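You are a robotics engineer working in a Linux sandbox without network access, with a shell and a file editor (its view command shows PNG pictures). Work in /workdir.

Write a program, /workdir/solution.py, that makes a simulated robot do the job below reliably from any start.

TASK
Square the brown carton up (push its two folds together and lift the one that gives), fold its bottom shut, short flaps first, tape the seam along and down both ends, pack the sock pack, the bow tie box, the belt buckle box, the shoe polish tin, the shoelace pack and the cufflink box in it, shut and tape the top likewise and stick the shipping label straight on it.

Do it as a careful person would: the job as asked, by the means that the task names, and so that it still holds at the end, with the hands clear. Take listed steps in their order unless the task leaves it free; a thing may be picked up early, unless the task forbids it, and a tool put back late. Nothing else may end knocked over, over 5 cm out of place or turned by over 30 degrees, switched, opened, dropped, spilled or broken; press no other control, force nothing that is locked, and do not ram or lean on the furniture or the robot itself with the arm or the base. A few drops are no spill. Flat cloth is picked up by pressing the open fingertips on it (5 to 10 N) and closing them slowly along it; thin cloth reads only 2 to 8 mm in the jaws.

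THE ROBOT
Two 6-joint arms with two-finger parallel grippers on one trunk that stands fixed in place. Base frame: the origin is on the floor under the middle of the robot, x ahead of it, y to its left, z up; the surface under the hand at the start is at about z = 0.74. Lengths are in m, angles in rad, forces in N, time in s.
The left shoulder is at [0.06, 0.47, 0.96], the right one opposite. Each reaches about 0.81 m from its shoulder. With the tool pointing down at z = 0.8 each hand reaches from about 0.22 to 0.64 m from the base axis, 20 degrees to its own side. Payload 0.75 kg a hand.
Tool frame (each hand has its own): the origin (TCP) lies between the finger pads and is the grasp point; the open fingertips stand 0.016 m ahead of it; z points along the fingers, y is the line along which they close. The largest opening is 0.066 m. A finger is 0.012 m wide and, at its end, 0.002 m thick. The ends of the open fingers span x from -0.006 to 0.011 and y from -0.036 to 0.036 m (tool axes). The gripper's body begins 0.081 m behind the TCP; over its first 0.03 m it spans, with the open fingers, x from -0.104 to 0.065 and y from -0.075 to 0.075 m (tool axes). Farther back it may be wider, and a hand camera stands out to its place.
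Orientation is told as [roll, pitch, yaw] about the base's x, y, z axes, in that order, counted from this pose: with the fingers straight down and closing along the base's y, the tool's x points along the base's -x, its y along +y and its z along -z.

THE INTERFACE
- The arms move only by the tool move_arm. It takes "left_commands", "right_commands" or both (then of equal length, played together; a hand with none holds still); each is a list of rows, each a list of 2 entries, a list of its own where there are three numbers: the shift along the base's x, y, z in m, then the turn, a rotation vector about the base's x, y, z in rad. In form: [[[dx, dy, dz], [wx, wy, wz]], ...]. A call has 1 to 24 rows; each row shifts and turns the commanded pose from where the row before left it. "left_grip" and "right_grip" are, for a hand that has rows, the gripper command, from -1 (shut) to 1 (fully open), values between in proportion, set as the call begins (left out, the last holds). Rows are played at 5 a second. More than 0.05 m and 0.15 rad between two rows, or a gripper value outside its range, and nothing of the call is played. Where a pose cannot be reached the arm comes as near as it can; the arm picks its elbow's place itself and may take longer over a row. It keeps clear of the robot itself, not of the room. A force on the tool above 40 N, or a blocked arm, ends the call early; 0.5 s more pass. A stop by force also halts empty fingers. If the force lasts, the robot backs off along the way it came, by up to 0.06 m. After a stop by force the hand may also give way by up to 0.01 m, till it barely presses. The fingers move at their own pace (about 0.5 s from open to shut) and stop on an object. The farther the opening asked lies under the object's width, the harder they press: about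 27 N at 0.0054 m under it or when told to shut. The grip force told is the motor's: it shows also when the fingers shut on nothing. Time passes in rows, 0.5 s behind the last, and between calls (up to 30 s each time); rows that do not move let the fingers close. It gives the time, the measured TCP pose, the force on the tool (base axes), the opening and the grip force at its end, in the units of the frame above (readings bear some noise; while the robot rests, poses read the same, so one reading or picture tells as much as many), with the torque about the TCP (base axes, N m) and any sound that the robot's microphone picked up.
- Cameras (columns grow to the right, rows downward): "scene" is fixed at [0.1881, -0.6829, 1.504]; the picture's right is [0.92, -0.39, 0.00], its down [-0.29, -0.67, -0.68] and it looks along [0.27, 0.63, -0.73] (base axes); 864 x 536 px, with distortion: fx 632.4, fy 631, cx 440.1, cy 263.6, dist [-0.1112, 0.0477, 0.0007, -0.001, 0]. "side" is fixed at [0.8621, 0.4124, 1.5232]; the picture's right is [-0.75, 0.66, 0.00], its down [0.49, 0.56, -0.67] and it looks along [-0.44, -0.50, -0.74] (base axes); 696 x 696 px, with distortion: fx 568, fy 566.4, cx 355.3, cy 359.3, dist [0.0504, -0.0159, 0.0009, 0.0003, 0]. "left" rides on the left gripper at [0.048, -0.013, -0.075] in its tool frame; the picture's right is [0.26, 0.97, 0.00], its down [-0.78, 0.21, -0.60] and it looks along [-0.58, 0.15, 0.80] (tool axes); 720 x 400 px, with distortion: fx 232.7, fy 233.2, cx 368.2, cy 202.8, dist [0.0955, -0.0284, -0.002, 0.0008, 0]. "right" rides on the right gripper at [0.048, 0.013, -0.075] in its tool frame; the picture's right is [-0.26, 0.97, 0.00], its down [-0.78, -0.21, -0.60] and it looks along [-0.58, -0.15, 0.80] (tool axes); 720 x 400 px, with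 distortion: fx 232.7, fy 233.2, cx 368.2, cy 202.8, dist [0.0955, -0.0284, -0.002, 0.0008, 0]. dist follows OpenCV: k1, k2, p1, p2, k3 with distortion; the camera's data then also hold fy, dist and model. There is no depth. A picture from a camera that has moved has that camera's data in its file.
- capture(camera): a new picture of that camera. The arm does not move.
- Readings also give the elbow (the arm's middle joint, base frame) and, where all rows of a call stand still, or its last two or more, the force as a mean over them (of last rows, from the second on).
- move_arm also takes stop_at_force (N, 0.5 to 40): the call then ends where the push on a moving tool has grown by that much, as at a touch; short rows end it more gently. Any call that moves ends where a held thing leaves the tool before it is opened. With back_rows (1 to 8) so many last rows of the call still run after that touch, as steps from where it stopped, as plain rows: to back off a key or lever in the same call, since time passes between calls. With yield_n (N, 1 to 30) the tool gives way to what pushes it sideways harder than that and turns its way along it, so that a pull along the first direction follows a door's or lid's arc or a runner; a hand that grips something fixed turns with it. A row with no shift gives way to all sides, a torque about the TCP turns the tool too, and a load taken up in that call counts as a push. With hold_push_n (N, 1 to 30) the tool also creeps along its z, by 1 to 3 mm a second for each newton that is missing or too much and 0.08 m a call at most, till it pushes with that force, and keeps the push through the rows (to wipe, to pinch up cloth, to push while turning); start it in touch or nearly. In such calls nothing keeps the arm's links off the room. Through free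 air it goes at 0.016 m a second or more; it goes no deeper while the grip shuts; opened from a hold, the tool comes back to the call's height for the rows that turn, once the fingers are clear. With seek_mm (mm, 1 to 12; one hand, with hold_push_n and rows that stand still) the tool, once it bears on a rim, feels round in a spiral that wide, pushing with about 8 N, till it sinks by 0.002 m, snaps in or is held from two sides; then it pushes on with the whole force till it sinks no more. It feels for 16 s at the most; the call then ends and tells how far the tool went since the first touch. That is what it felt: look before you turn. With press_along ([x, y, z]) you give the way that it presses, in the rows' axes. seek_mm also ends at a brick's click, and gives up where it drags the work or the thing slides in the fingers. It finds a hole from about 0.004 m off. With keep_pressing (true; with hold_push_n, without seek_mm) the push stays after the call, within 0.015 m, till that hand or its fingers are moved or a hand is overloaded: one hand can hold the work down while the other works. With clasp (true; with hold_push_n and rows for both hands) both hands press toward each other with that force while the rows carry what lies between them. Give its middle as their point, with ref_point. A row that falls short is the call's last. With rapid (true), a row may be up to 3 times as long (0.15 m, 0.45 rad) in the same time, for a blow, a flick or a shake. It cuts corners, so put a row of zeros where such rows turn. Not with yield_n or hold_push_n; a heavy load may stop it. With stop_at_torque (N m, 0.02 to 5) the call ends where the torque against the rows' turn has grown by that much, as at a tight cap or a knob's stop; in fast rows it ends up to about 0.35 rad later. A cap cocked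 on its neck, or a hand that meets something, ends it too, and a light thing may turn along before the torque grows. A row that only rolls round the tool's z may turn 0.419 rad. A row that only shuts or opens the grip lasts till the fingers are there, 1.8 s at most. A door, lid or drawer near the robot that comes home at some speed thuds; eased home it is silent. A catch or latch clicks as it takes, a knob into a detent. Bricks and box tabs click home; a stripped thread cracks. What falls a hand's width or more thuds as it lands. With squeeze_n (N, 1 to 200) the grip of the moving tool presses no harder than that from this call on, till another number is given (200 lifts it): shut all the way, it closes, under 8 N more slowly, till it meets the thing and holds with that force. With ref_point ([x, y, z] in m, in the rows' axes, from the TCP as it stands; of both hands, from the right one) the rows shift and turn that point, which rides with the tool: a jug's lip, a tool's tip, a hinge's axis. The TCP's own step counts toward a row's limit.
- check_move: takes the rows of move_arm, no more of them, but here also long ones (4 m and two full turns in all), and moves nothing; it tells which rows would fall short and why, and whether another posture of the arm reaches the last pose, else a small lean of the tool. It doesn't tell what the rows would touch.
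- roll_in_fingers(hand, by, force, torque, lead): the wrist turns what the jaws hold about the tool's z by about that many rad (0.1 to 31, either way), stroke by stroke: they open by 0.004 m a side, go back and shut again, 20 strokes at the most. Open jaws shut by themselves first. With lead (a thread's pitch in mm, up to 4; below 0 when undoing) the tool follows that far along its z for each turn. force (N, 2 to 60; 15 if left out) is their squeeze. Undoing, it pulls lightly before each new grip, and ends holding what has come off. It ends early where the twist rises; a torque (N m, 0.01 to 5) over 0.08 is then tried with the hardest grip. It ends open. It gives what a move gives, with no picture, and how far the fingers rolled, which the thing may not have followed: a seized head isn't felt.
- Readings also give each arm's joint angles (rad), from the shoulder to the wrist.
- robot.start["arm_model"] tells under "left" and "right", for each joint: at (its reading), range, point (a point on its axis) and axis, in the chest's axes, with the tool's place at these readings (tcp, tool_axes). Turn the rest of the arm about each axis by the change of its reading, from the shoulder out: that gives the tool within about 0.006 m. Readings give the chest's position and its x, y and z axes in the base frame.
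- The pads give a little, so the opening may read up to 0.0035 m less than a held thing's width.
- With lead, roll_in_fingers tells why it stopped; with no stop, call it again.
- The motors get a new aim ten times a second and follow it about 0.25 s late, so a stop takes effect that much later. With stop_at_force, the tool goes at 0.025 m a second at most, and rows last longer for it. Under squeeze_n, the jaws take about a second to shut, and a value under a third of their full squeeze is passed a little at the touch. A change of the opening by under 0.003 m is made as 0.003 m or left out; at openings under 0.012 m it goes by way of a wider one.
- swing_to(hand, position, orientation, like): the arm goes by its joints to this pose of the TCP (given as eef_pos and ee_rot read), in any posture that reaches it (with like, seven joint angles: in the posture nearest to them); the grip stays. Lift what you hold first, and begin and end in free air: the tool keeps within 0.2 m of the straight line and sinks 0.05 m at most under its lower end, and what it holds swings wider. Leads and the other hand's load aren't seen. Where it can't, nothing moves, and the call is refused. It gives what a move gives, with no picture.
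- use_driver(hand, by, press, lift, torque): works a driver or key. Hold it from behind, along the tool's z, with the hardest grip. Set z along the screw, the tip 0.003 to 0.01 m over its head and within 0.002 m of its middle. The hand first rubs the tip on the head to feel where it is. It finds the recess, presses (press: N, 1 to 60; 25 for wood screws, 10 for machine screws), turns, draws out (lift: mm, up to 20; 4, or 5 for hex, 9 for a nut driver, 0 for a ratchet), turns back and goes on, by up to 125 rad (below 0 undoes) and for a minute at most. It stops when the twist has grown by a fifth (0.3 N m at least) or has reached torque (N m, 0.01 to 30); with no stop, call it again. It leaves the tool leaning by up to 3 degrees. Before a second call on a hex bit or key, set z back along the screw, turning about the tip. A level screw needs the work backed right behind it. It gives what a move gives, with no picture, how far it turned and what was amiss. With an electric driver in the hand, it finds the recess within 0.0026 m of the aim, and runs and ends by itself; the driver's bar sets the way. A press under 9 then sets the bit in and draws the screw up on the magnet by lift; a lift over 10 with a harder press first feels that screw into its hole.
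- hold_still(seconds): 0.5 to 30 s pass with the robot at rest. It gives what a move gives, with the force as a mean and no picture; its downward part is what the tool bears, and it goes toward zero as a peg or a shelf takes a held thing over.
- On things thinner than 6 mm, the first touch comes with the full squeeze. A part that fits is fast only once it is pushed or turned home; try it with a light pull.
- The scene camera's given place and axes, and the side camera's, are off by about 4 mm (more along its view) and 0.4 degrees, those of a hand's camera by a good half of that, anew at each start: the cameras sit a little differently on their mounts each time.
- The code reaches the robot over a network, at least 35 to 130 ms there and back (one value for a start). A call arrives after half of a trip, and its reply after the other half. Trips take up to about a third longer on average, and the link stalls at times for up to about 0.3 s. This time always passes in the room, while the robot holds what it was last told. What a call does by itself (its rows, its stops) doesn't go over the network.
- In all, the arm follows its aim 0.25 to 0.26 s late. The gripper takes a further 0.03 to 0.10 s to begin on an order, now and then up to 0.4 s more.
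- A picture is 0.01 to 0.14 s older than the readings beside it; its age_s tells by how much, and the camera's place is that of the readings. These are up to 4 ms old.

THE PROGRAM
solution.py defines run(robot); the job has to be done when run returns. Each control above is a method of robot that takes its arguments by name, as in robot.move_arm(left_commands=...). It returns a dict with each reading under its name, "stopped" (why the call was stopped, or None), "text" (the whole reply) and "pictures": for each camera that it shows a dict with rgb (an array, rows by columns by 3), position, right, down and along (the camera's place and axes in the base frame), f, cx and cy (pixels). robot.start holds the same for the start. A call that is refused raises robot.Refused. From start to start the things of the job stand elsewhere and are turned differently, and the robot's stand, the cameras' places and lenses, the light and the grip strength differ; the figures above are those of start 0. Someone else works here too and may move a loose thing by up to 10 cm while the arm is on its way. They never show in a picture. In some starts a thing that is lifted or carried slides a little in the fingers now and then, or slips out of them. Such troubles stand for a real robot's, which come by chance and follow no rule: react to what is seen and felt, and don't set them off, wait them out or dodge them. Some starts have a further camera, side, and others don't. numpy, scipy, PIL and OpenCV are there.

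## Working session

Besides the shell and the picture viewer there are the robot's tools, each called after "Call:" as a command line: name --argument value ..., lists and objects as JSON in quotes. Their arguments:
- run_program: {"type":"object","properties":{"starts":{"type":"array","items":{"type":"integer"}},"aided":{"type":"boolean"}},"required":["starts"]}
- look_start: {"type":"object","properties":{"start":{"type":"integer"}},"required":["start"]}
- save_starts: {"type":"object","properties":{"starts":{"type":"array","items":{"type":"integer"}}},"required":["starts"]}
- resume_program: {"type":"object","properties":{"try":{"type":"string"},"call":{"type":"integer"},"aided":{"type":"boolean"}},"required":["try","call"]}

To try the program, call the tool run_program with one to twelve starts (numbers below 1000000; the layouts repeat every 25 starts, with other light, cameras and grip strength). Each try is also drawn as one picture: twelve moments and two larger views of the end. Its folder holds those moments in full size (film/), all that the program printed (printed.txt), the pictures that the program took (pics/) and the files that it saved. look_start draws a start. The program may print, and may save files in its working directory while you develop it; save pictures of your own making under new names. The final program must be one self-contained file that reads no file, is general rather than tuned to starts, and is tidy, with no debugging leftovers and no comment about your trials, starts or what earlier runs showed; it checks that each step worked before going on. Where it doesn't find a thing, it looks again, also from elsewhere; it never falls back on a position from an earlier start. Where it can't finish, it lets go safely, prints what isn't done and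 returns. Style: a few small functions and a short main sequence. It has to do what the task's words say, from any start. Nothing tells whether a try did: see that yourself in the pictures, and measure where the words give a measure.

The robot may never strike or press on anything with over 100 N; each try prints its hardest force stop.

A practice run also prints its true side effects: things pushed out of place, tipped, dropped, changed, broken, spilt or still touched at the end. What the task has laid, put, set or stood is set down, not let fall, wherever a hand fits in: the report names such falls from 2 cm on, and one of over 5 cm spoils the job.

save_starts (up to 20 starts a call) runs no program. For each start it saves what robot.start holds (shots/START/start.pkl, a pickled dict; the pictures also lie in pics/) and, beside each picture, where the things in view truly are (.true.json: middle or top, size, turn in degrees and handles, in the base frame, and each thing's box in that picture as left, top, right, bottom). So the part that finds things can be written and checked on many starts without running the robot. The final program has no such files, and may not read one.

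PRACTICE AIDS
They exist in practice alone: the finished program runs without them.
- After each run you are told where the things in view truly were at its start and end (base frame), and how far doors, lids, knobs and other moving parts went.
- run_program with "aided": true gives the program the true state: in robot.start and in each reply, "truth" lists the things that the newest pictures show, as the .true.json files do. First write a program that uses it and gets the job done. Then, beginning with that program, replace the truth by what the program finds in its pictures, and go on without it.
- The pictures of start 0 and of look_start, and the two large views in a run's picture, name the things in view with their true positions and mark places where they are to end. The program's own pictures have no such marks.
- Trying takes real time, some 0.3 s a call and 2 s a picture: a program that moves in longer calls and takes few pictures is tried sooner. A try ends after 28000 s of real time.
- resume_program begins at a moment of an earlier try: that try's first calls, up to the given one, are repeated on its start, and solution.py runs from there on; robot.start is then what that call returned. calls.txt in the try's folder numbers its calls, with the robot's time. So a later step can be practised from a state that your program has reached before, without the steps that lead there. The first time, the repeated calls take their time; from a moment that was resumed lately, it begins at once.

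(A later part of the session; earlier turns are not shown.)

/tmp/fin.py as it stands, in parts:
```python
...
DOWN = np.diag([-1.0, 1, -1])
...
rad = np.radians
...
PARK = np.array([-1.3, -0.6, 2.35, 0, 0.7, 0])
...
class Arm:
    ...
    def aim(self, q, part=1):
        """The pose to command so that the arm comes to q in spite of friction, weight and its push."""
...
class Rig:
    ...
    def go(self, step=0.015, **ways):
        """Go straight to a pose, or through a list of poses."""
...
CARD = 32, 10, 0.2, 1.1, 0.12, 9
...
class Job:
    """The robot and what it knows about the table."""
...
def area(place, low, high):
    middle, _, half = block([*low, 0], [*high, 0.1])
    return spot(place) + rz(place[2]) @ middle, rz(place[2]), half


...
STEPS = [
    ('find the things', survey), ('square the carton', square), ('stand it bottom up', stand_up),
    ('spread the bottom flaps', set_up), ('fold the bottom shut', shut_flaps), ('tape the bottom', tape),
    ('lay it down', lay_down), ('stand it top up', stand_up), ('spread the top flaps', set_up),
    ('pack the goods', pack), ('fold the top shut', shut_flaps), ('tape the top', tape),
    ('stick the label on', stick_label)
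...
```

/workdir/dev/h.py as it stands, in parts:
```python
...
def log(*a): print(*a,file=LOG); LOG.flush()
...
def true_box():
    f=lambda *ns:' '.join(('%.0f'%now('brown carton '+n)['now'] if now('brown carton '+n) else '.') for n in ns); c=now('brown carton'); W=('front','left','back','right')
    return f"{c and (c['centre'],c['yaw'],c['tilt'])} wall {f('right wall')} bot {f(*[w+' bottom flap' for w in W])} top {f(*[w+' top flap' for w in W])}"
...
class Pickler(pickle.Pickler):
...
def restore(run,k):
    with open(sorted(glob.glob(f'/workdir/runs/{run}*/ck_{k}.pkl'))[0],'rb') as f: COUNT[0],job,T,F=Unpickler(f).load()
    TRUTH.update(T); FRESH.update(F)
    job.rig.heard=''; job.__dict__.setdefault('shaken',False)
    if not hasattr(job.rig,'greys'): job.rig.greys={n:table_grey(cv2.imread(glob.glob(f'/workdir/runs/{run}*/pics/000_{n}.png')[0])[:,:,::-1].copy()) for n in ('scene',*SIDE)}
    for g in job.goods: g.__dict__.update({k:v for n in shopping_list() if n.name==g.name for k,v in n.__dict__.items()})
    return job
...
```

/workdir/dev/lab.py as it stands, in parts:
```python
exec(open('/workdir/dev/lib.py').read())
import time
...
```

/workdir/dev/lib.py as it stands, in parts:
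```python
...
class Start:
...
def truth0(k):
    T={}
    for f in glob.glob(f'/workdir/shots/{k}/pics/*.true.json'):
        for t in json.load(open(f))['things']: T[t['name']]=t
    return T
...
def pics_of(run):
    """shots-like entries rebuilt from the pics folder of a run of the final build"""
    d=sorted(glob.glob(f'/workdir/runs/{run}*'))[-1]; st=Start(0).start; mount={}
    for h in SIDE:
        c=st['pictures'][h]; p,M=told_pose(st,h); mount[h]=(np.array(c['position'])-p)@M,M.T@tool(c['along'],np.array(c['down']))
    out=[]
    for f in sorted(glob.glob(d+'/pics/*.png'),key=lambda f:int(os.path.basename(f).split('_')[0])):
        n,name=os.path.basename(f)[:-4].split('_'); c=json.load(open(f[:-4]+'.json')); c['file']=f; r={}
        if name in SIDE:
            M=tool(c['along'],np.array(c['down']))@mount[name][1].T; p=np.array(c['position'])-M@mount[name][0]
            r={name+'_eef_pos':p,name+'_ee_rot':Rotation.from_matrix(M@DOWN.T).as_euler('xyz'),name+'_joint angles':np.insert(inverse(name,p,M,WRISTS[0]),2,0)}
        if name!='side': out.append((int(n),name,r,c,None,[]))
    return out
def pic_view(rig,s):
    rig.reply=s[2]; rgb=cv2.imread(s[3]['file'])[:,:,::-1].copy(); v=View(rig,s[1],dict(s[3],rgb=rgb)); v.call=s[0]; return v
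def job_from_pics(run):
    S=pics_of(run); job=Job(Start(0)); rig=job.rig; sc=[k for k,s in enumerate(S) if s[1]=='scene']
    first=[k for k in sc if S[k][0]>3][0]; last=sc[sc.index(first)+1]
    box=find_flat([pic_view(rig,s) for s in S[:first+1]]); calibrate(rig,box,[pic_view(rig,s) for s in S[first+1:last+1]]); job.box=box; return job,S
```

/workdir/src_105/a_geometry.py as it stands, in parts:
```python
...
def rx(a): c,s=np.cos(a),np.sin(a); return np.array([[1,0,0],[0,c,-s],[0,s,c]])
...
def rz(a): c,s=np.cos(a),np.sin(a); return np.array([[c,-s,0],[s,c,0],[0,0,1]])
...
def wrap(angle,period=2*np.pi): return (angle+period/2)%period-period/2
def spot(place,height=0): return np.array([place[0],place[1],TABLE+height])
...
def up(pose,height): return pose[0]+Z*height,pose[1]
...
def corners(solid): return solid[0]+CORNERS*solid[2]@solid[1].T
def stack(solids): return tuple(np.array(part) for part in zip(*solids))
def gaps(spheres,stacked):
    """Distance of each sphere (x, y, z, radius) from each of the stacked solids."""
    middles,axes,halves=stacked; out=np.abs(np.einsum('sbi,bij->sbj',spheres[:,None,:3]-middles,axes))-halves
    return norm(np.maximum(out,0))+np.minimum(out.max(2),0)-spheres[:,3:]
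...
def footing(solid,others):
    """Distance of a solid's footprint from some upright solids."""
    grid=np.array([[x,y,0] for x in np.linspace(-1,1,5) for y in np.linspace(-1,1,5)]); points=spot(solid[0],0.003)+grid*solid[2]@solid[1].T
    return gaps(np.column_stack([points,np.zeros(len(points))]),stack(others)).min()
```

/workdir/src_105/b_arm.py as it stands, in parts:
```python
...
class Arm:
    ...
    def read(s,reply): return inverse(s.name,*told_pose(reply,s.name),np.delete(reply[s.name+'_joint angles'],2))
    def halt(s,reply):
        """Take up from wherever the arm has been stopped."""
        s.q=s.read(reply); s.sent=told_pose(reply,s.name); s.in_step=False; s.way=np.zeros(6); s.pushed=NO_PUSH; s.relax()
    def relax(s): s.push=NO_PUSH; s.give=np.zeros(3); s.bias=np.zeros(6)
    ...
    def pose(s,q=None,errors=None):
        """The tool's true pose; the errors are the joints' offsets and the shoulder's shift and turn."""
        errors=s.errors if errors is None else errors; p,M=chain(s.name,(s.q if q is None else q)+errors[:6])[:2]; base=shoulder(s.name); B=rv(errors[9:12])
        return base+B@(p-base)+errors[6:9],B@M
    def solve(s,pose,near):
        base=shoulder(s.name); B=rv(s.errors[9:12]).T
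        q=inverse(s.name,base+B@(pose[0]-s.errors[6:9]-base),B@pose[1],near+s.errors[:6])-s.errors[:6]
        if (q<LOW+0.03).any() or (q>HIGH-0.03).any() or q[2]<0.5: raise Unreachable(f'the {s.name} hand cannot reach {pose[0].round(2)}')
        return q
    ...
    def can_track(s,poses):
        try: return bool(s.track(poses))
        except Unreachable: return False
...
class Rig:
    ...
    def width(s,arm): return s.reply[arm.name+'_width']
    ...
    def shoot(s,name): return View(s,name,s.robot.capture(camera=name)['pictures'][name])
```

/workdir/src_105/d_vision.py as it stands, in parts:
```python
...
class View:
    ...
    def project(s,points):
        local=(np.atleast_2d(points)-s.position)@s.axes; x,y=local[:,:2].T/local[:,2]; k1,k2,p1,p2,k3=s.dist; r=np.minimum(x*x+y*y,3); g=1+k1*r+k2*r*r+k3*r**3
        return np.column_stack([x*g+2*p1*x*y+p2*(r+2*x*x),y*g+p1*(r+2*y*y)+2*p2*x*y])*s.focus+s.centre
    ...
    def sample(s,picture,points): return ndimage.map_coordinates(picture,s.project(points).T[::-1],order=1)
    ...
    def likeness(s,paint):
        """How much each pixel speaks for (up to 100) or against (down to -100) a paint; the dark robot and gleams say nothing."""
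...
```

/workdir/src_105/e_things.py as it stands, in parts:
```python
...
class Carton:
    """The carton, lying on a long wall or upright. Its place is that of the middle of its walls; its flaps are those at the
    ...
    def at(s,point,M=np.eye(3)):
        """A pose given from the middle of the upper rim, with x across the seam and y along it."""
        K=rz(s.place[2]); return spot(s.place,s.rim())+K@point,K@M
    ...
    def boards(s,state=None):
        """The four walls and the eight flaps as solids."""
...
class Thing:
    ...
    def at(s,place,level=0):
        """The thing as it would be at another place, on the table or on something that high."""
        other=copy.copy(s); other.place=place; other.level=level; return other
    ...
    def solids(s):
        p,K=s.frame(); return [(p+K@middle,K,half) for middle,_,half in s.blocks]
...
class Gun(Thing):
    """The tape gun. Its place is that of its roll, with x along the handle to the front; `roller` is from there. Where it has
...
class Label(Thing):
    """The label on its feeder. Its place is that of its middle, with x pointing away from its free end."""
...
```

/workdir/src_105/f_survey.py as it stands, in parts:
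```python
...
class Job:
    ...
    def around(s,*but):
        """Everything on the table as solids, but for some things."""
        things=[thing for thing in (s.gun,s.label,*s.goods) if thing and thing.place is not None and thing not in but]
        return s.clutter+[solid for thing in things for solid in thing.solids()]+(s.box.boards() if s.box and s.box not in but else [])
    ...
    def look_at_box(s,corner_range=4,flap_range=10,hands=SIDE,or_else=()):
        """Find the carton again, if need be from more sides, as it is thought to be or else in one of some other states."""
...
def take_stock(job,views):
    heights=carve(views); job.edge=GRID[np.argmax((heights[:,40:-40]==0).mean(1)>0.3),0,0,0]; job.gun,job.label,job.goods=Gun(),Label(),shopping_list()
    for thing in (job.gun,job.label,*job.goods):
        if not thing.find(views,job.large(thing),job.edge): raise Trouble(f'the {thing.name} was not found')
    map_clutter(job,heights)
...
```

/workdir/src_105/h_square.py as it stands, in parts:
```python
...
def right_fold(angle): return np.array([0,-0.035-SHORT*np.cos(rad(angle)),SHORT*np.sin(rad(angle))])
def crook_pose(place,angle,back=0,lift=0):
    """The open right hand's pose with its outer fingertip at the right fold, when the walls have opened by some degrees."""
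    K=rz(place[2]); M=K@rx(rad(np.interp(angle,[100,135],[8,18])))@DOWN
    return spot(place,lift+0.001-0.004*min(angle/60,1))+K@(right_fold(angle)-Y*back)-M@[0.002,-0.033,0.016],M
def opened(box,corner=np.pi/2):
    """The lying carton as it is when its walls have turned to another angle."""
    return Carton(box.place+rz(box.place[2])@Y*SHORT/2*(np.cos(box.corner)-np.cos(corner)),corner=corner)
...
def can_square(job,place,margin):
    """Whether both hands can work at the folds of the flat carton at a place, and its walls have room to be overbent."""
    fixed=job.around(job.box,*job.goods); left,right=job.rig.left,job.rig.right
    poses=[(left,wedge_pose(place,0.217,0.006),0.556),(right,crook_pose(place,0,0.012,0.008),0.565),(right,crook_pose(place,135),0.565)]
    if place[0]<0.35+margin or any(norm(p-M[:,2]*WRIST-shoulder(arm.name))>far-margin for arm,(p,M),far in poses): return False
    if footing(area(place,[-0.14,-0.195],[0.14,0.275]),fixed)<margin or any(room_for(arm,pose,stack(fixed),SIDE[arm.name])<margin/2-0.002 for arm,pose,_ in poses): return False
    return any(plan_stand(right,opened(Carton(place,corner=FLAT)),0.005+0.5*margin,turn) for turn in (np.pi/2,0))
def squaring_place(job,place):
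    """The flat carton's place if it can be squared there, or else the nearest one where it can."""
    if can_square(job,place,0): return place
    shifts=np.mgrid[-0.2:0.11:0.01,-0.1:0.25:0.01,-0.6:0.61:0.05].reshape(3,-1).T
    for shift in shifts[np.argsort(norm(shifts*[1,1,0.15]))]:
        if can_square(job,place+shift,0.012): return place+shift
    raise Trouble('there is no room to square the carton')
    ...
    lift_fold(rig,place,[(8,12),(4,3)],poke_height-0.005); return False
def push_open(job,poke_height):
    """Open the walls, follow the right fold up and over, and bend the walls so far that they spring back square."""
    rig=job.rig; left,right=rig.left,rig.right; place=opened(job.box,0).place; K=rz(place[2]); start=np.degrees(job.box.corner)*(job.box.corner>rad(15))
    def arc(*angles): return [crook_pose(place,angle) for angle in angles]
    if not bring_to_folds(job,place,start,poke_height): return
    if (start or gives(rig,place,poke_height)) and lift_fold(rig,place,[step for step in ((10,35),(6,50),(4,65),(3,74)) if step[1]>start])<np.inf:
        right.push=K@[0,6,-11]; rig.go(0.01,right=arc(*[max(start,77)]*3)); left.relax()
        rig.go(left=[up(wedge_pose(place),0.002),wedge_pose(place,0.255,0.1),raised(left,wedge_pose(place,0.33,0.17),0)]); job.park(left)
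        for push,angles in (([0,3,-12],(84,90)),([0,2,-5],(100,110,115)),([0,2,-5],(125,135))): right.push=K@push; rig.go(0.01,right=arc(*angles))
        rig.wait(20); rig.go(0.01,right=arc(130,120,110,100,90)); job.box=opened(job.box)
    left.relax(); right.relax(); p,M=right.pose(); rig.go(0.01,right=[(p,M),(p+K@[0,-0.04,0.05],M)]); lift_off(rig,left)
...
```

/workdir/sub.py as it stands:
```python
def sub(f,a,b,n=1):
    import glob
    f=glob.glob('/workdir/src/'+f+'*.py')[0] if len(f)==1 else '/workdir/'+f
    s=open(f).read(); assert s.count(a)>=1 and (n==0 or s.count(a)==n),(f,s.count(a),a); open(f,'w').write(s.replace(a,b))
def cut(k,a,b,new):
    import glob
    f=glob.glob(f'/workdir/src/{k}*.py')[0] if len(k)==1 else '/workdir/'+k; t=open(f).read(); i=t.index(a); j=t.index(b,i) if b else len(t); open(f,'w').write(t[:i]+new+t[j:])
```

```bash
cd /workdir && sed -n 60,70p dev/lib.py; cat src/z_main.py; cat > /tmp/g246.py <<'E'
exec(open('/workdir/dev/lib.py').read())
job,S=job_from_pics('105_start246'); rig=job.rig; sc=[k for k,s in enumerate(S) if s[1]=='scene']
first=[k for k in sc if S[k][0]>3][0]; last=sc[sc.index(first)+1]; nxt=sc[sc.index(first)+2]
take_stock(job,[pic_view(rig,s) for s in S[first+1:min(last+15,nxt)]]); print(job.box.place,job.label.place,job.gun.place)
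place=opened(job.box,0).place; print(place)
for far in (0.275,0.28,0.285,0.29,0.3): print(far,footing(area(place,[-0.14,-0.195],[0.14,far]),job.around(job.box,*job.goods)),footing(area(place,[-0.14,-0.195],[0.14,far]),job.label.solids()))
print(corners(job.label.solids()[0]),corners(job.label.solids()[1]))
for th,pl in ((job.goods[0],(0.277,0.116,rad(-158))),(job.goods[1],(0.579,0.274,rad(-176)))): print(th.name); th.place=np.array(pl)
for th in job.goods:
    if 'lace' in th.name: th.place=np.array([0.481,0.153,rad(-163)])
rig.robot=None; rig.reply={a:b for a,b in Start(0).start.items() if a!='pictures'}
os.makedirs('runs/x246',exist_ok=True)
with open('runs/x246/ck_1.pkl','wb') as f: Pickler(f).dump((177,job,{},{}))
E
python3 /tmp/g246.py
```

```text
    S=pics_of(run); job=Job(Start(0)); rig=job.rig; sc=[k for k,s in enumerate(S) if s[1]=='scene']
    first=[k for k in sc if S[k][0]>3][0]; last=sc[sc.index(first)+1]
    box=find_flat([pic_view(rig,s) for s in S[:first+1]]); calibrate(rig,box,[pic_view(rig,s) for s in S[first+1:last+1]]); job.box=box; return job,S
SECTION='The job'
STEPS=[('find the things',survey),('square the carton',square),('stand it bottom up',stand_up),('spread the bottom flaps',set_up),('fold the bottom shut',shut_flaps),('tape the bottom',tape),
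       ('lay it down',lay_down),('stand it top up',stand_up),('spread the top flaps',set_up),('pack the goods',pack),('fold the top shut',shut_flaps),('tape the top',tape),
       ('stick the label on',stick_label)]
def withdraw(job):
    """Lift the hands, put back whatever they hold, and take them away from the table."""
    rig=job.rig
    for arm in rig.arms.values():
        if rig.width(arm)<0.012: arm.let_go(); rig.grip(arm,max(arm.grip,-0.5))
        lift_off(rig,arm)
    if job.carried: put_back(job)
    job.park(rig.left)
    if len(rig.right.held): put_gun(job)
    job.park(rig.right)
def do(job,step):
    """Do a step; if it meets trouble, take the hands away, look afresh and try it again."""
    for _ in range(3):
        try: return step(job)
        except (Trouble,job.rig.robot.Refused):
            withdraw(job)
            if job.box: job.look_at_box(10,30)
    step(job)
def run(robot):
    job=Job(robot)
    for done,(_,step) in enumerate(STEPS):
        try: do(job,step)
        except Exception as trouble: print(f'Stopped because {trouble}. Not done:',', '.join(name for name,_ in STEPS[done:])); break
    with contextlib.suppress(Trouble,robot.Refused): withdraw(job)
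[ 0.437 -0.178  0.055] [0.59  0.132 0.501] [ 0.483 -0.5    6.097]
[ 0.437 -0.178  0.055]
0.275 0.004470662833805178 0.004470662833805178
0.28 0.002316080568813196 0.002316080568813196
0.285 0.00016149830382135993 0.00016149830382135993
0.29 -0.001993083961170497 -0.001993083961170497
0.3 -0.0030000000000000235 -0.0030000000000000235
[[0.589 0.064 0.74 ]
 [0.589 0.064 0.815]
 [0.532 0.168 0.74 ]
 [0.532 0.168 0.815]
 [0.694 0.122 0.74 ]
 [0.694 0.122 0.815]
 [0.637 0.225 0.74 ]
 [0.637 0.225 0.815]] [[0.558 0.072 0.814]
 [0.558 0.072 0.816]
 [0.522 0.138 0.814]
 [0.522 0.138 0.816]
 [0.658 0.126 0.814]
 [0.658 0.126 0.816]
 [0.622 0.193 0.814]
 [0.622 0.193 0.816]]
bow tie box
sock pack
```

```bash
cd /workdir && sed -n 1,60p src/e_things.py; sed -n 25,50p src/a_geometry.py; python3 - <<'E'
exec(open('/workdir/dev/lib.py').read())
T=truth0(1021)
for k in ('shipping label','blue tape gun','brown carton'): print(T.get(k))
print(list(T))
E
```

```text
SECTION='The things of the job'
LONG=0.24; SHORT=0.17; TALL=0.106; FLAP=0.085; BOARD=0.0035; FLAT=rad(2.2)
class Carton:
    """The carton, lying on a long wall or upright. Its place is that of the middle of its walls; its flaps are those at the
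    end to be worked on, in degrees inward, and at the other end they stand straight until that end is sealed."""
    def __init__(s,place,upright=False,sealed=False,corner=np.pi/2):
        s.place=np.array(place,float); s.upright=upright; s.sealed=sealed; s.corner=corner; s.flaps=np.zeros(4)
    def rim(s): return TALL+(BOARD if s.sealed else FLAP+0.001)
    def at(s,point,M=np.eye(3)):
        """A pose given from the middle of the upper rim, with x across the seam and y along it."""
        K=rz(s.place[2]); return spot(s.place,s.rim())+K@point,K@M
    def state(s): return np.r_[s.place,s.corner,rad(s.flaps)]
    def boards(s,state=None):
        """The four walls and the eight flaps as solids."""
        state=s.state() if state is None else state; K=rz(state[2])@ry(s.upright*np.pi/2); across=np.array([0,-np.cos(state[3]),np.sin(state[3])])*SHORT/2
        middle=spot(state,s.rim()-TALL/2 if s.upright else BOARD+across[2]); folds=[-across-Y*LONG/2,-across+Y*LONG/2,across+Y*LONG/2,across-Y*LONG/2]; boards=[]
        for k in range(4):
            a,b=folds[k],folds[(k+1)%4]; along=unit(b-a); inward=np.cross(X,along); wall=(a+b-inward*BOARD)/2; half=TALL/2-k%2*0.004
            boards.append((wall,X,along,[half,norm(b-a)/2,BOARD/2]))
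            for end,angle in ((-1,state[4+k]),(1,s.sealed*np.pi/2)):
                out=end*X*np.cos(angle)+inward*np.sin(angle); boards.append((wall+end*half*X+out*FLAP/2,out,along,[FLAP/2,norm(b-a)/2-0.002-k%2*0.001,BOARD/2]))
        return [(middle+K@centre,K@np.column_stack([x,y,np.cross(x,y)]),np.array(half)) for centre,x,y,half in boards]
    def find(s,views,corner_range,flap_range,least=0.5):
        """Take the carton's state from the views and tell how much card that explains, or 0 if too small a share of its outline fits.
        The ranges tell by how many degrees its folds may have changed."""
        def parts(x): return [(CARD,list(map(corners,s.boards(np.r_[x,s.state()[len(x):]]))))]
        n=4 if corner_range>10 else 3
        guesses=[s.state()[:n]]+[np.r_[*s.place[:2],heading,s.corner][:n] for heading in s.place[2]+rad([-40,-20,20,40])]
        guesses+=[np.r_[xy,guess[2:]] for guess in guesses for view in views for xy in view.blobs(CARD,s.boards()[3][0][2]-TABLE,0.012,0.3)]
        for view in views: view.ignore([])
        kept=np.r_[match(views,parts,guesses,[0.015,0.015,0.1,0.2][:n],1)[0],s.state()[n:]]; state=kept.copy()
        for k in range(4,8):
            changes=np.arange(-1,1.1,0.25)*rad(flap_range); scores=[agreement(views,parts(state+np.eye(8)[k]*change))[0]-300*abs(change) for change in changes]
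            state[k]+=changes[np.argmax(scores)]
        sigma=np.r_[0.02,0.02,0.1,rad([min(corner_range,8)]+[min(flap_range,8)]*4)]; fits=[fit_outline(x,sigma,lambda x:(s.boards(x),views),(20,12,7,4,3)) for x in [kept,state][:1+(kept!=state).any()]]
        state,share=fits[-1] if fits[-1][1]>fits[0][1]+0.03 else fits[0]
        if share<least: return 0
        s.place,s.corner,s.flaps=state[:3],state[3],np.degrees(state[4:]); return max(agreement(views,parts(state))[0],1)
class Thing:
    """Something that lies on the table and is known by the paints of its parts."""
    place=None; level=0; judge=staticmethod(agreement)
    def frame(s,place=None):
        place=s.place if place is None else place; return spot(place,s.level),rz(place[2])
    def at(s,place,level=0):
        """The thing as it would be at another place, on the table or on something that high."""
        other=copy.copy(s); other.place=place; other.level=level; return other
    def top(s): return spot(s.place,s.level+s.patch[1])
    def solids(s):
        p,K=s.frame(); return [(p+K@middle,K,half) for middle,_,half in s.blocks]
    def painted(s,place):
        p,K=s.frame(place); return [(paint,[p+points@K.T],weight) for paint,points,weight in s.parts]
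    def fit(s,views,allowed):
        """The place that fits the views best, among the allowed ones, and how well."""
        paint,height,least,most=s.patch; height+=s.level; spots={tuple((xy/0.02).round()):xy for view in views for xy in view.blobs(paint,height,least,most) if allowed(xy)}
        spots=sorted(spots.values(),key=lambda xy:-agreement(views,[(paint,[drum(spot(xy,height),0.016,0)])])[0])[:4]
        guesses=[(*xy,heading) for xy in spots for heading in s.headings]+([] if s.place is None else [s.place])
        if not guesses: return None,0
        place,_=match(views,s.painted,guesses,[0.005,0.005,0.1],judge=s.judge); guesses=[place]+[(*place[:2],heading) for heading in s.headings]
        return match(views,s.painted,guesses,[0.003,0.003,0.1],judge=s.judge)
    def find(s,views,others,edge,reach=np.inf):
def norm(v): return np.linalg.norm(v,axis=-1)
def unit(v): return np.asarray(v,float)/norm(v)
def ramp(x,zero,one): return np.clip((x-zero)/(one-zero),0,1)
def wrap(angle,period=2*np.pi): return (angle+period/2)%period-period/2
def spot(place,height=0): return np.array([place[0],place[1],TABLE+height])
def tool(z,y):
    """Axes with the given z and a y as near as may be to the given one."""
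    z=unit(z); y=unit(y-z*np.dot(y,z)); return np.column_stack([np.cross(y,z),y,z])
def up(pose,height): return pose[0]+Z*height,pose[1]
def block(low,high): return np.add(low,high)/2,np.eye(3),np.subtract(high,low)/2
def corners(solid): return solid[0]+CORNERS*solid[2]@solid[1].T
def stack(solids): return tuple(np.array(part) for part in zip(*solids))
def gaps(spheres,stacked):
    """Distance of each sphere (x, y, z, radius) from each of the stacked solids."""
    middles,axes,halves=stacked; out=np.abs(np.einsum('sbi,bij->sbj',spheres[:,None,:3]-middles,axes))-halves
    return norm(np.maximum(out,0))+np.minimum(out.max(2),0)-spheres[:,3:]
def apart(spheres,others): return (norm(spheres[:,None,:3]-others[:,:3])-spheres[:,3:]-others[:,3]).min()
def footing(solid,others):
    """Distance of a solid's footprint from some upright solids."""
    grid=np.array([[x,y,0] for x in np.linspace(-1,1,5) for y in np.linspace(-1,1,5)]); points=spot(solid[0],0.003)+grid*solid[2]@solid[1].T
    return gaps(np.column_stack([points,np.zeros(len(points))]),stack(others)).min()
{'name': 'shipping label', 'centre': [0.589, 0.131, 0.815], 'size': [0.076, 0.114, 0.0], 'yaw': -61.0, 'tilt': 0, 'foot_top_z': [0.814, 0.816], 'box': [248, 203, 311, 269]}
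None
{'name': 'brown carton', 'centre': [0.431, -0.092, 0.742], 'size': [0.24, 0.106, 0.004], 'yaw': -87.0, 'tilt': 0, 'foot_top_z': [0.74, 0.743], 'box': [12, -13, 218, 132]}
['brown carton', 'sock pack', 'brown carton inside', 'bow tie box', 'belt buckle box', 'shoe polish tin', 'shoelace pack', 'cufflink box', 'shipping label', 'brown carton left bottom flap', 'brown carton front bottom flap', 'small sail', 'brown carton left wall', 'brown carton back bottom flap', 'topmast']
```

```bash
cd /workdir && cat > /tmp/lay.py <<'E'
exec(open('/workdir/dev/lib.py').read())
import time
def bent_gap(place,fixed):
    bent=opened(Carton(place,corner=0),rad(135)); pts=[]
    for m,M,h in bent.boards():
        g=np.mgrid[-1:1.01:0.25,-1:1.01:0.125,0:1].reshape(3,-1).T; pts.append(m+g*h@M.T)
    pts=np.vstack(pts); return gaps(np.column_stack([pts,np.zeros(len(pts))]),stack(fixed)).min()
for k in range(1000,1025):
    T=truth0(k); job=Job(Start(k)); c=T['brown carton']; h=wrap(rad(c['yaw']+90),np.pi)
    place=np.r_[np.array(c['centre'][:2])-rz(h)[:2,1]*0.085,h]; job.box=Carton(place,corner=0.001)
    job.label=Label(); l=T['shipping label']; job.label.place=np.r_[l['centre'][:2],wrap(rad(l['yaw']+90),np.pi)]
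    job.gun=Gun(); job.gun.place=np.array([0.483,-0.52,6.1])
    here=opened(job.box,0).place; t=time.time(); ok=can_square(job,here,0)
    goal=squaring_place(job,here)
    print(k%25,here,ok,goal-here,'label',job.label.place,'foot %.3f bent %.3f holder %.3f'%(footing(area(goal,[-0.14,-0.195],[0.14,0.275]),job.label.solids()),bent_gap(goal,job.label.solids()),bent_gap(goal,job.label.solids()[:1])),flush=True)
E
python3 /tmp/lay.py
```

```text
0 [ 0.48 -0.17  0.  ] True [0. 0. 0.] label [0.64  0.175 0.   ] foot 0.011 bent 0.005 holder 0.005
1 [ 0.504 -0.177  0.436] True [0. 0. 0.] label [0.649 0.141 0.14 ] foot 0.080 bent 0.078 holder 0.078
2 [ 0.359 -0.317  0.052] False [0.02 0.06 0.  ] label [ 0.593  0.047 -0.122] foot 0.051 bent 0.034 holder 0.052
3 [ 0.49  -0.249  0.262] True [0. 0. 0.] label [0.628 0.096 0.175] foot 0.046 bent 0.030 holder 0.050
4 [ 0.471 -0.249 -0.314] False [-0.03  0.03  0.3 ] label [0.635 0.119 0.262] foot 0.031 bent 0.013 holder 0.035
5 [ 0.448 -0.226  0.314] True [0. 0. 0.] label [ 0.62   0.139 -0.052] foot 0.087 bent 0.075 holder 0.089
6 [ 0.402 -0.204  0.192] True [0. 0. 0.] label [0.681 0.146 0.175] foot 0.160 bent 0.149 holder 0.170
7 [ 0.43 -0.22  0.  ] True [0. 0. 0.] label [0.59  0.125 0.   ] foot 0.011 bent 0.005 holder 0.005
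8 [ 0.43 -0.22  0.  ] True [0. 0. 0.] label [0.59  0.125 0.   ] foot 0.011 bent 0.005 holder 0.005
9 [ 0.571 -0.382 -0.035] False [-0.07  0.14  0.35] label [ 0.64  -0.085  0.087] foot 0.015 bent -0.000 holder -0.000
10 [ 0.415 -0.216 -0.035] True [0. 0. 0.] label [0.673 0.154 0.087] foot 0.088 bent 0.070 holder 0.088
11 [ 0.48 -0.17  0.  ] True [0. 0. 0.] label [0.64  0.175 0.   ] foot 0.011 bent 0.005 holder 0.005
12 [ 0.372 -0.249  0.349] False [ 0.01  0.02 -0.15] label [ 0.609  0.134 -0.017] foot 0.109 bent 0.097 holder 0.114
13 [ 0.399 -0.252 -0.349] False [-0.01  0.02  0.2 ] label [ 0.618  0.166 -0.314] foot 0.096 bent 0.066 holder 0.066
14 [ 0.48 -0.22  0.  ] False [0.   0.01 0.1 ] label [0.64  0.125 0.   ] foot 0.014 bent 0.004 holder 0.019
15 [ 0.387 -0.179  0.227] True [0. 0. 0.] label [ 0.587  0.196 -0.157] foot 0.086 bent 0.080 holder 0.092
16 [ 0.501 -0.224  0.087] False [0.  0.  0.1] label [0.584 0.16  0.227] foot 0.027 bent 0.016 holder 0.016
17 [ 0.386 -0.25   0.087] True [0. 0. 0.] label [0.618 0.115 0.279] foot 0.099 bent 0.080 holder 0.103
18 [ 0.436 -0.157 -0.192] False [-0.01  0.    0.1 ] label [0.637 0.109 0.244] foot 0.012 bent 0.001 holder 0.016
19 [ 0.533 -0.301 -0.052] False [-0.04  0.06  0.3 ] label [0.64  0.075 0.   ] foot 0.045 bent 0.028 holder 0.039
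20 [ 0.462 -0.174  0.07 ] True [0. 0. 0.] label [0.661 0.182 0.105] foot 0.052 bent 0.037 holder 0.057
21 [ 0.435 -0.177  0.052] True [0. 0. 0.] label [0.589 0.131 0.506] foot 0.003 bent 0.001 holder 0.006
22 [ 0.48 -0.17  0.  ] True [0. 0. 0.] label [0.64  0.175 0.   ] foot 0.011 bent 0.005 holder 0.005
23 [ 0.48 -0.17  0.  ] True [0. 0. 0.] label [0.64  0.175 0.   ] foot 0.011 bent 0.005 holder 0.005
24 [ 0.43 -0.12  0.  ] True [0. 0. 0.] label [0.59  0.225 0.   ] foot 0.011 bent 0.005 holder 0.005
```

```bash
cd /workdir && python3 - <<'E'
exec(open('/workdir/sub.py').read())
sub('h','''def push_open(job,poke_height):''','''def caught(rig):
    """Whether the carton has come along on the right hand's outer fingertip, so that card shows beyond it where the table should."""
    view=rig.shoot('right'); p,M=rig.at(rig.right); beyond=p+np.linspace([-0.012,-0.041,0.016],[0.04,-0.041,0.016],12)@M.T
    return np.mean(view.sample(view.likeness(CARD),beyond)>0)>0.8
def unhook(rig,place):
    """Stand the carton that hangs on the outer fingertip on the table again, and lever that finger out about the other one."""
    K=rz(place[2]); pivot=spot(place)+K@(right_fold(125)+[0,0.066,0.001]); tilts=[K@rx(rad(tilt))@DOWN for tilt in (0,-10,-20,-30)]
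    rig.go(0.01,right=[up(crook_pose(place,125),0.03),crook_pose(place,125)]+[(pivot-M@[0.002,0.033,0.016],M) for M in tilts])
def push_open(job,poke_height):''')
E
cat > /tmp/exp246.py <<'E'
def rest(job):
    rig=job.rig; rig.reply=rig.robot.start; left,right=rig.left,rig.right
    for arm in rig.arms.values(): arm.halt(rig.reply); arm.grip=round(rig.width(arm)/0.033-1)
    left.q=PARK.copy(); left.sent=left.aim(left.q); left.in_step=True
    place=opened(job.box,0).place; K=rz(place[2]); right.push=K@[0,2,-5]; right.sent=right.aim(right.solve(crook_pose(place,135),right.q)); right.in_step=True
    def snap(tag):
        for n in ('scene','right'): rig.shoot(n)
        log('##',tag,true_box())
    rig.go(0.01,right=[crook_pose(place,a) for a in (130,120,110,100,90)]); job.box=opened(job.box); snap('back')
    def off():
        right.relax(); p,M=right.pose(); rig.go(0.01,right=[(p,M),(p+K@[0,-0.04,0.05],M)]); snap('off')
    off()
    for _ in range(2):
        c=caught(rig); log('## caught',c)
        if not c: break
        unhook(rig,place); snap('levered'); off()
    job.look_at_box(90,1)
STEPS[1]=('x',rest)
E
EXP=/tmp/exp246.py ./mk 2 x246 1; python3 - <<'E'
exec(open('/workdir/dev/lib.py').read())
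job=restore('x246',1); rig=job.rig; S=pics_of('105_start246')
for s in S:
    if s[0] in (220,222):
        v=pic_view(rig,s); p,M=rig.at(rig.right); b=p+np.linspace([-0.012,-0.041,0.016],[0.04,-0.041,0.016],12)@M.T; print(v.project(b).round().T,v.sample(v.likeness(CARD),b))
E
```

```text
[[301. 297. 293. 288. 284. 279. 273. 268. 261. 255. 248. 240.]
 [214. 207. 199. 192. 183. 175. 165. 156. 145. 134. 122. 109.]] [100   0   0   6 100 100 100 100 100 100 100 100]
[[301. 297. 293. 288. 284. 279. 273. 268. 261. 255. 248. 240.]
 [214. 207. 199. 192. 183. 175. 165. 156. 145. 134. 122. 109.]] [ 50   0   0   1 100 100 100 100 100 100 100 100]
```

```bash
cd /workdir && sed -i 's/np.linspace(\[-0.012,-0.041,0.016\],\[0.04,-0.041,0.016\],12)/np.linspace([0.012,-0.041,0.016],[0.05,-0.041,0.016],12)/' src/h_square.py && EXP=/tmp/exp246.py ./mk 2 x246 1
```

```text
(no output)
```

Call:
resume_program --try "105_start246" --call 177 --aided true

```text
start 246: the program ran to its end; ended at 470 s after 38 calls; force stops 0; side effects: none; picture: runs/110_start246/film.png
truly, at the start (base frame, m): brown carton middle [0.431, -0.092, 0.742], turned -87.0 degrees; sock pack middle [0.293, 0.097, 0.759], turned -100.0 degrees; brown carton inside top [0.384, -0.095, 0.828], turned -87.0 degrees; bow tie box middle [0.39, 0.114, 0.753], turned -89.0 degrees; belt buckle box middle [0.376, 0.227, 0.752], turned -101.0 degrees; shoe polish tin middle [0.462, 0.222, 0.751], turned -121.0 degrees; shoelace pack middle [0.492, 0.114, 0.75], turned -88.0 degrees; cufflink box middle [0.298, 0.201, 0.755], turned -76.0 degrees; shipping label middle [0.589, 0.131, 0.815], turned -61.0 degrees; brown carton left bottom flap middle [0.337, -0.062, 0.749], turned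 to 0.0 degrees (shut 90.0, open 0.0); brown carton front bottom flap middle [0.335, -0.098, 0.742], turned to 0.0 degrees (shut 90.0, open 0.0); brown carton left wall middle [0.429, -0.057, 0.749], turned to 2.0 degrees (shut 90.0, open 0.0); brown carton back bottom flap middle [0.344, -0.267, 0.752], turned to 0.0 degrees (shut 90.0, open 0.0); brown carton back wall middle [0.441, -0.262, 0.752], turned to 178.0 degrees (shut 90.0, open 0.0); brown carton left top flap middle [0.522, -0.052, 0.749], turned to 0.0 degrees (shut 90.0, open 0.0); brown carton front top flap middle [0.527, -0.087, 0.742], turned to 0.0 degrees (shut 90.0, open 0.0)
truly, at the end (base frame, m): brown carton middle [0.523, -0.692, 0.139], turned 162.0 degrees; sock pack middle [0.277, 0.116, 0.759], turned -158.0 degrees; bow tie box middle [0.579, 0.274, 0.753], turned -176.0 degrees; belt buckle box middle [0.376, 0.227, 0.752], turned -101.0 degrees; shoe polish tin middle [0.462, 0.222, 0.751], turned -121.0 degrees; shoelace pack middle [0.481, 0.153, 0.75], turned -163.0 degrees; cufflink box middle [0.298, 0.201, 0.755], turned -76.0 degrees; shipping label middle [0.589, 0.131, 0.815], turned -61.0 degrees; ship cabin middle [0.32, 0.865, 0.759], turned -82.0 degrees; large sail middle [0.355, 0.982, 0.784], turned -90.0 degrees; ship hull middle [0.5, 0.696, 0.791], turned -90.0 degrees; small sail middle [0.355, 0.442, 0.779], turned -90.0 degrees; sail stand middle [0.355, 1.035, 0.775], turned -90.0 degrees
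truly, parts that move: brown carton left bottom flap turns from 90 (shut) to 0 (open) degrees: 0 at the start, 0 to 0 on the way, 0 at the end; brown carton front bottom flap turns from 90 (shut) to 0 (open) degrees: 0 at the start, 0 to 0.6 on the way, 0.6 at the end; brown carton left wall turns from 90 (shut) to 0 (open) degrees: 2 at the start, 2 to 135 on the way, 123.4 at the end; brown carton back bottom flap turns from 90 (shut) to 0 (open) degrees: 0 at the start, 0 to 0 on the way, 0 at the end; brown carton back wall turns from 90 (shut) to 0 (open) degrees: 178 at the start, 45 to 178 on the way, 86.3 at the end; brown carton left top flap turns from 90 (shut) to 0 (open) degrees: 0 at the start, 0 to 0 on the way, 0 at the end; brown carton front top flap turns from 90 (shut) to 0 (open) degrees: 0 at the start, 0 to 1.2 on the way, 1.2 at the end; brown carton right wall turns from 90 (shut) to 0 (open) degrees: 91.4 at the start, 91.4 to 135 on the way, 93.7 at the end
FAILED 1 x Trouble('the carton does not look as it should')
```

```bash
cd /workdir && W=200 ./rows 110 177 205; python3 - <<'E'
import cv2,glob,numpy as np
fs=sorted(glob.glob('runs/110_start246/pics/*.png')); 
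sc=[f for f in fs if 'scene' in f][:6]; ims=[]
for f in sc:
    n=int(f.split('/')[-1][:3]); r=[g for g in fs if g.endswith('%03d_right.png'%(n+1))][0]
    ims.append((255*(np.hstack([cv2.imread(f)[0:400,150:550],cv2.imread(r)[:,130:530]])/255.)**0.7).astype(np.uint8))
cv2.imwrite('v/m.png',np.vstack([np.hstack(ims[i:i+2]) for i in range(0,6,2)]))
E
```

```text
178 m r at [.433 -.17 .93] err [-7 13 3] push [-.1 2. -5.] w .066 F [9.3, 8.2, -.7]
179 capture scene
180 capture right
## back ([.423, -.194, .761], -83.0, 9) wall 123 bot . . 0 0 top 1 . -1 0
181 m r at [.441 -.215 .988] err [0 8 10] w .066 F [-.5, 1.2, -6.2]
182 capture scene
183 capture right
## off ([.434, -.255, .793], -83.0, 25) wall 110 bot 1 . 0 0 top 1 . -1 0
184 capture right
## caught True
## TROUBLE 184 Unreachable('the right hand cannot reach [.43 -.08 .91]') do>rest>unhook>go>track>follow>solve
185 m l at [.145 .759 1.032] err [-2 -2 -3] w .016 F [2.4, 1.6, -.8]
186 m r at [.443 -.209 1.05] err [0 6 10] w .066 F [-.9, -1.0, -5.6]
187 m r at [.145 -.757 1.043] err [1 11 11] w .066 F [2.8, -3.7, 3.5]
 !! 187 ['heard: thud']
188 m l at [.409 .125 1.028] err [-6 1 -1] w .016 F [-8.1, 4.4, -2.7]
189 capture left
190 m l at [.253 .029 1.033] err [-3 3 -2] w .016 F [2.1, -6.7, .4]
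191 capture left
192 m l at [.226 .742 1.04] err [79 -19 5] w .016 F [3.8, 3.9, 2.6]
193 m l at [.145 .757 1.034] err [-2 -3 -1] w .016 F [1.8, 4.4, 2.9]
194 m r at [.303 -.232 1.039] err [67 -56 4] w .066 F [-2.9, -5.9, -1.4]
195 m r at [.237 -.172 1.043] err [1 5 8] w .066 F [-2.0, -6.6, -3.3]
196 capture right
197 m r at [.373 -.295 1.038] err [-1 8 9] w .066 F [-6.1, -.5, -1.6]
198 capture right
199 m r at [.143 -.758 1.042] err [-1 10 10] w .066 F [2.1, -5.8, 3.6]
200 capture scene
## 200 box 0 L .00 2s [.432 -.093] 3.2 c90 [0 0 0 0] ERR [-91 599 603] -68.8 | ([.523, -.692, .139], 162.0, 90) wall 94 bot 1 . 0 0 top 1 . -1 0
201 m l at [.424 .117 1.095] err [65 76 4] w .016 F [-8.3, 8.2, -6.3]
202 m l at [.354 .042 1.091] err [-5 0 -1] w .016 F [-6.6, 11.0, -6.4]
203 capture left
204 m l at [.294 .135 .996] err [-3 1 -2] w .016 F [3.5, -6.9, -.2]
205 capture leftTraceback (most recent call last):
  File "<stdin>", line 5, in <module>
IndexError: list index out of range
```

```bash
cd /workdir && python3 - <<'E'
exec(open('/workdir/sub.py').read())
cut('h','def unhook(rig,place):','def push_open','''def unhook(rig,place):
    """Stand the carton that hangs on the outer fingertip on the table again, and lever that finger out about the other one."""
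    K=rz(place[2]); pivot=spot(place,right_fold(130)[2])+K@Y*0.02; tilts=[K@rx(rad(tilt))@DOWN for tilt in (15,0,-8,-16,-24)]
    way=[(pivot+Z*0.066*max(M[2,1],0)-M@[0.002,0.033,0.016],M) for M in tilts]
    while not rig.right.can_track(way) and len(way)>1: way.pop()
    rig.go(0.01,right=way)
''')
E
EXP=/tmp/exp246.py ./mk 2 x246 1
```

```text
(no output)
```

Call:
resume_program --try "105_start246" --call 177 --aided true

```text
start 246: the program ran to its end; ended at 468 s after 44 calls; force stops 0; side effects: none; picture: runs/111_start246/film.png
truly, at the start (base frame, m): brown carton middle [0.431, -0.092, 0.742], turned -87.0 degrees; sock pack middle [0.293, 0.097, 0.759], turned -100.0 degrees; brown carton inside top [0.384, -0.095, 0.828], turned -87.0 degrees; bow tie box middle [0.39, 0.114, 0.753], turned -89.0 degrees; belt buckle box middle [0.376, 0.227, 0.752], turned -101.0 degrees; shoe polish tin middle [0.462, 0.222, 0.751], turned -121.0 degrees; shoelace pack middle [0.492, 0.114, 0.75], turned -88.0 degrees; cufflink box middle [0.298, 0.201, 0.755], turned -76.0 degrees; shipping label middle [0.589, 0.131, 0.815], turned -61.0 degrees; brown carton left bottom flap middle [0.337, -0.062, 0.749], turned to 0.0 degrees (shut 90.0, open 0.0); brown carton front bottom flap middle [0.335, -0.098, 0.742], turned to 0.0 degrees (shut 90.0, open 0.0); brown carton left wall middle [0.429, -0.057, 0.749], turned to 2.0 degrees (shut 90.0, open 0.0); brown carton back bottom flap middle [0.344, -0.267, 0.752], turned to 0.0 degrees (shut 90.0, open 0.0); brown carton back wall middle [0.441, -0.262, 0.752], turned to 178.0 degrees (shut 90.0, open 0.0); brown carton left top flap middle [0.522, -0.052, 0.749], turned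 to 0.0 degrees (shut 90.0, open 0.0); brown carton front top flap middle [0.527, -0.087, 0.742], turned to 0.0 degrees (shut 90.0, open 0.0)
truly, at the end (base frame, m): brown carton middle [0.424, -0.275, 0.862], turned -40.0 degrees; sock pack middle [0.277, 0.116, 0.759], turned -158.0 degrees; brown carton inside top [0.329, -0.256, 0.876], turned -40.0 degrees; bow tie box middle [0.579, 0.274, 0.753], turned -176.0 degrees; belt buckle box middle [0.376, 0.227, 0.752], turned -101.0 degrees; shoe polish tin middle [0.462, 0.222, 0.751], turned -121.0 degrees; shoelace pack middle [0.481, 0.153, 0.75], turned -163.0 degrees; cufflink box middle [0.298, 0.201, 0.755], turned -76.0 degrees; shipping label middle [0.589, 0.131, 0.815], turned -61.0 degrees; small sail middle [0.355, 0.442, 0.779], turned -90.0 degrees
truly, parts that move: brown carton left bottom flap turns from 90 (shut) to 0 (open) degrees: 0 at the start, 0 to 0 on the way, 0 at the end; brown carton front bottom flap turns from 90 (shut) to 0 (open) degrees: 0 at the start, 0 to 1 on the way, 1 at the end; brown carton left wall turns from 90 (shut) to 0 (open) degrees: 2 at the start, 2 to 135 on the way, 123.4 at the end; brown carton back bottom flap turns from 90 (shut) to 0 (open) degrees: 0 at the start, 0 to 1 on the way, 1 at the end; brown carton back wall turns from 90 (shut) to 0 (open) degrees: 178 at the start, 45 to 178 on the way, 80.4 at the end; brown carton left top flap turns from 90 (shut) to 0 (open) degrees: 0 at the start, 0 to 0 on the way, 0 at the end; brown carton front top flap turns from 90 (shut) to 0 (open) degrees: 0 at the start, 0 to 1.3 on the way, 1 at the end; brown carton right wall turns from 90 (shut) to 0 (open) degrees: 91.4 at the start, 91.4 to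 135 on the way, 99.6 at the end
done 1
```

```bash
cd /workdir && W=200 ./rows 111 177 208; cat > /tmp/pp.py <<'E'
import cv2,glob,numpy as np,sys
fs=sorted(glob.glob(f'runs/{sys.argv[1]}_start*/pics/*.png')); ims=[]
for f in [f for f in fs if 'scene' in f]:
    n=int(f.split('/')[-1][:3]); r=[g for g in fs if g.endswith('%03d_right.png'%(n+1))]
    if r: ims.append((255*(np.hstack([cv2.imread(f)[0:400,150:550],cv2.imread(r[0])[:,130:530]])/255.)**0.7).astype(np.uint8))
ims=ims[:6]
if len(ims)%2: ims.append(ims[0]*0)
cv2.imwrite('v/m.png',np.vstack([np.hstack(ims[i:i+2]) for i in range(0,len(ims),2)]))
E
python3 /tmp/pp.py 111
```

```text
178 m r at [.433 -.17 .93] err [-7 13 3] push [-.1 2. -5.] w .066 F [9.3, 8.2, -.7]
179 capture scene
180 capture right
## back ([.423, -.194, .761], -83.0, 9) wall 123 bot . . 0 0 top 1 . -1 0
181 m r at [.441 -.215 .987] err [0 8 10] w .066 F [-1.0, .9, -5.9]
182 capture scene
183 capture right
## off ([.434, -.254, .793], -84.0, 25) wall 110 bot 1 . 0 0 top 1 . -1 0
184 capture right
## caught True
185 m r at [.439 -.174 .91] err [0 8 11] w .066 F [-9.3, -9.7, -1.7]
186 capture scene
187 capture right
## levered ([.436, -.262, .795], -84.0, 26) wall 135 bot 1 . 0 0 top 1 . -1 0
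188 m r at [.442 -.215 .959] err [0 6 11] w .066 F [9.7, 9.8, .2]
189 capture scene
190 capture right
## off ([.441, -.344, .836], -83.0, 51) wall 121 bot 1 . 0 0 top 1 . -1 0
191 capture right
## caught True
192 m r at [.44 -.175 .91] err [1 7 12] w .066 F [-9.2, -9.8, -1.1]
193 capture scene
194 capture right
## levered ([.436, -.264, .796], -85.0, 26) wall 135 bot 1 . 0 0 top 1 . -1 0
195 m r at [.441 -.216 .957] err [0 6 9] w .066 F [1.9, 9.8, -.2]
196 capture scene
197 capture right
## off ([.44, -.343, .836], -83.0, 50) wall 122 bot 1 . 0 0 top 1 . -1 0
198 m l at [.409 .123 1.029] err [-7 -2 0] w .0 F [-8.3, 4.3, -2.1]
199 capture left
200 m l at [.252 .027 1.032] err [-4 1 -2] w .0 F [2.0, -7.4, -1.1]
201 capture left
202 m l at [.225 .741 1.04] err [78 -20 6] w .0 F [4.1, 3.2, 2.3]
203 m l at [.145 .756 1.033] err [-3 -5 -1] w .0 F [4.6, 4.2, 2.2]
204 m r at [.237 -.172 1.043] err [1 4 9] w .066 F [1.8, 7.2, 2.9]
205 capture right
206 m r at [.373 -.296 1.038] err [0 8 9] w .066 F [-6.1, -.9, -2.2]
207 capture right
208 m r at [.143 -.758 1.042] err [-1 10 9] w .066 F [.2, -5.0, 2.7]
```

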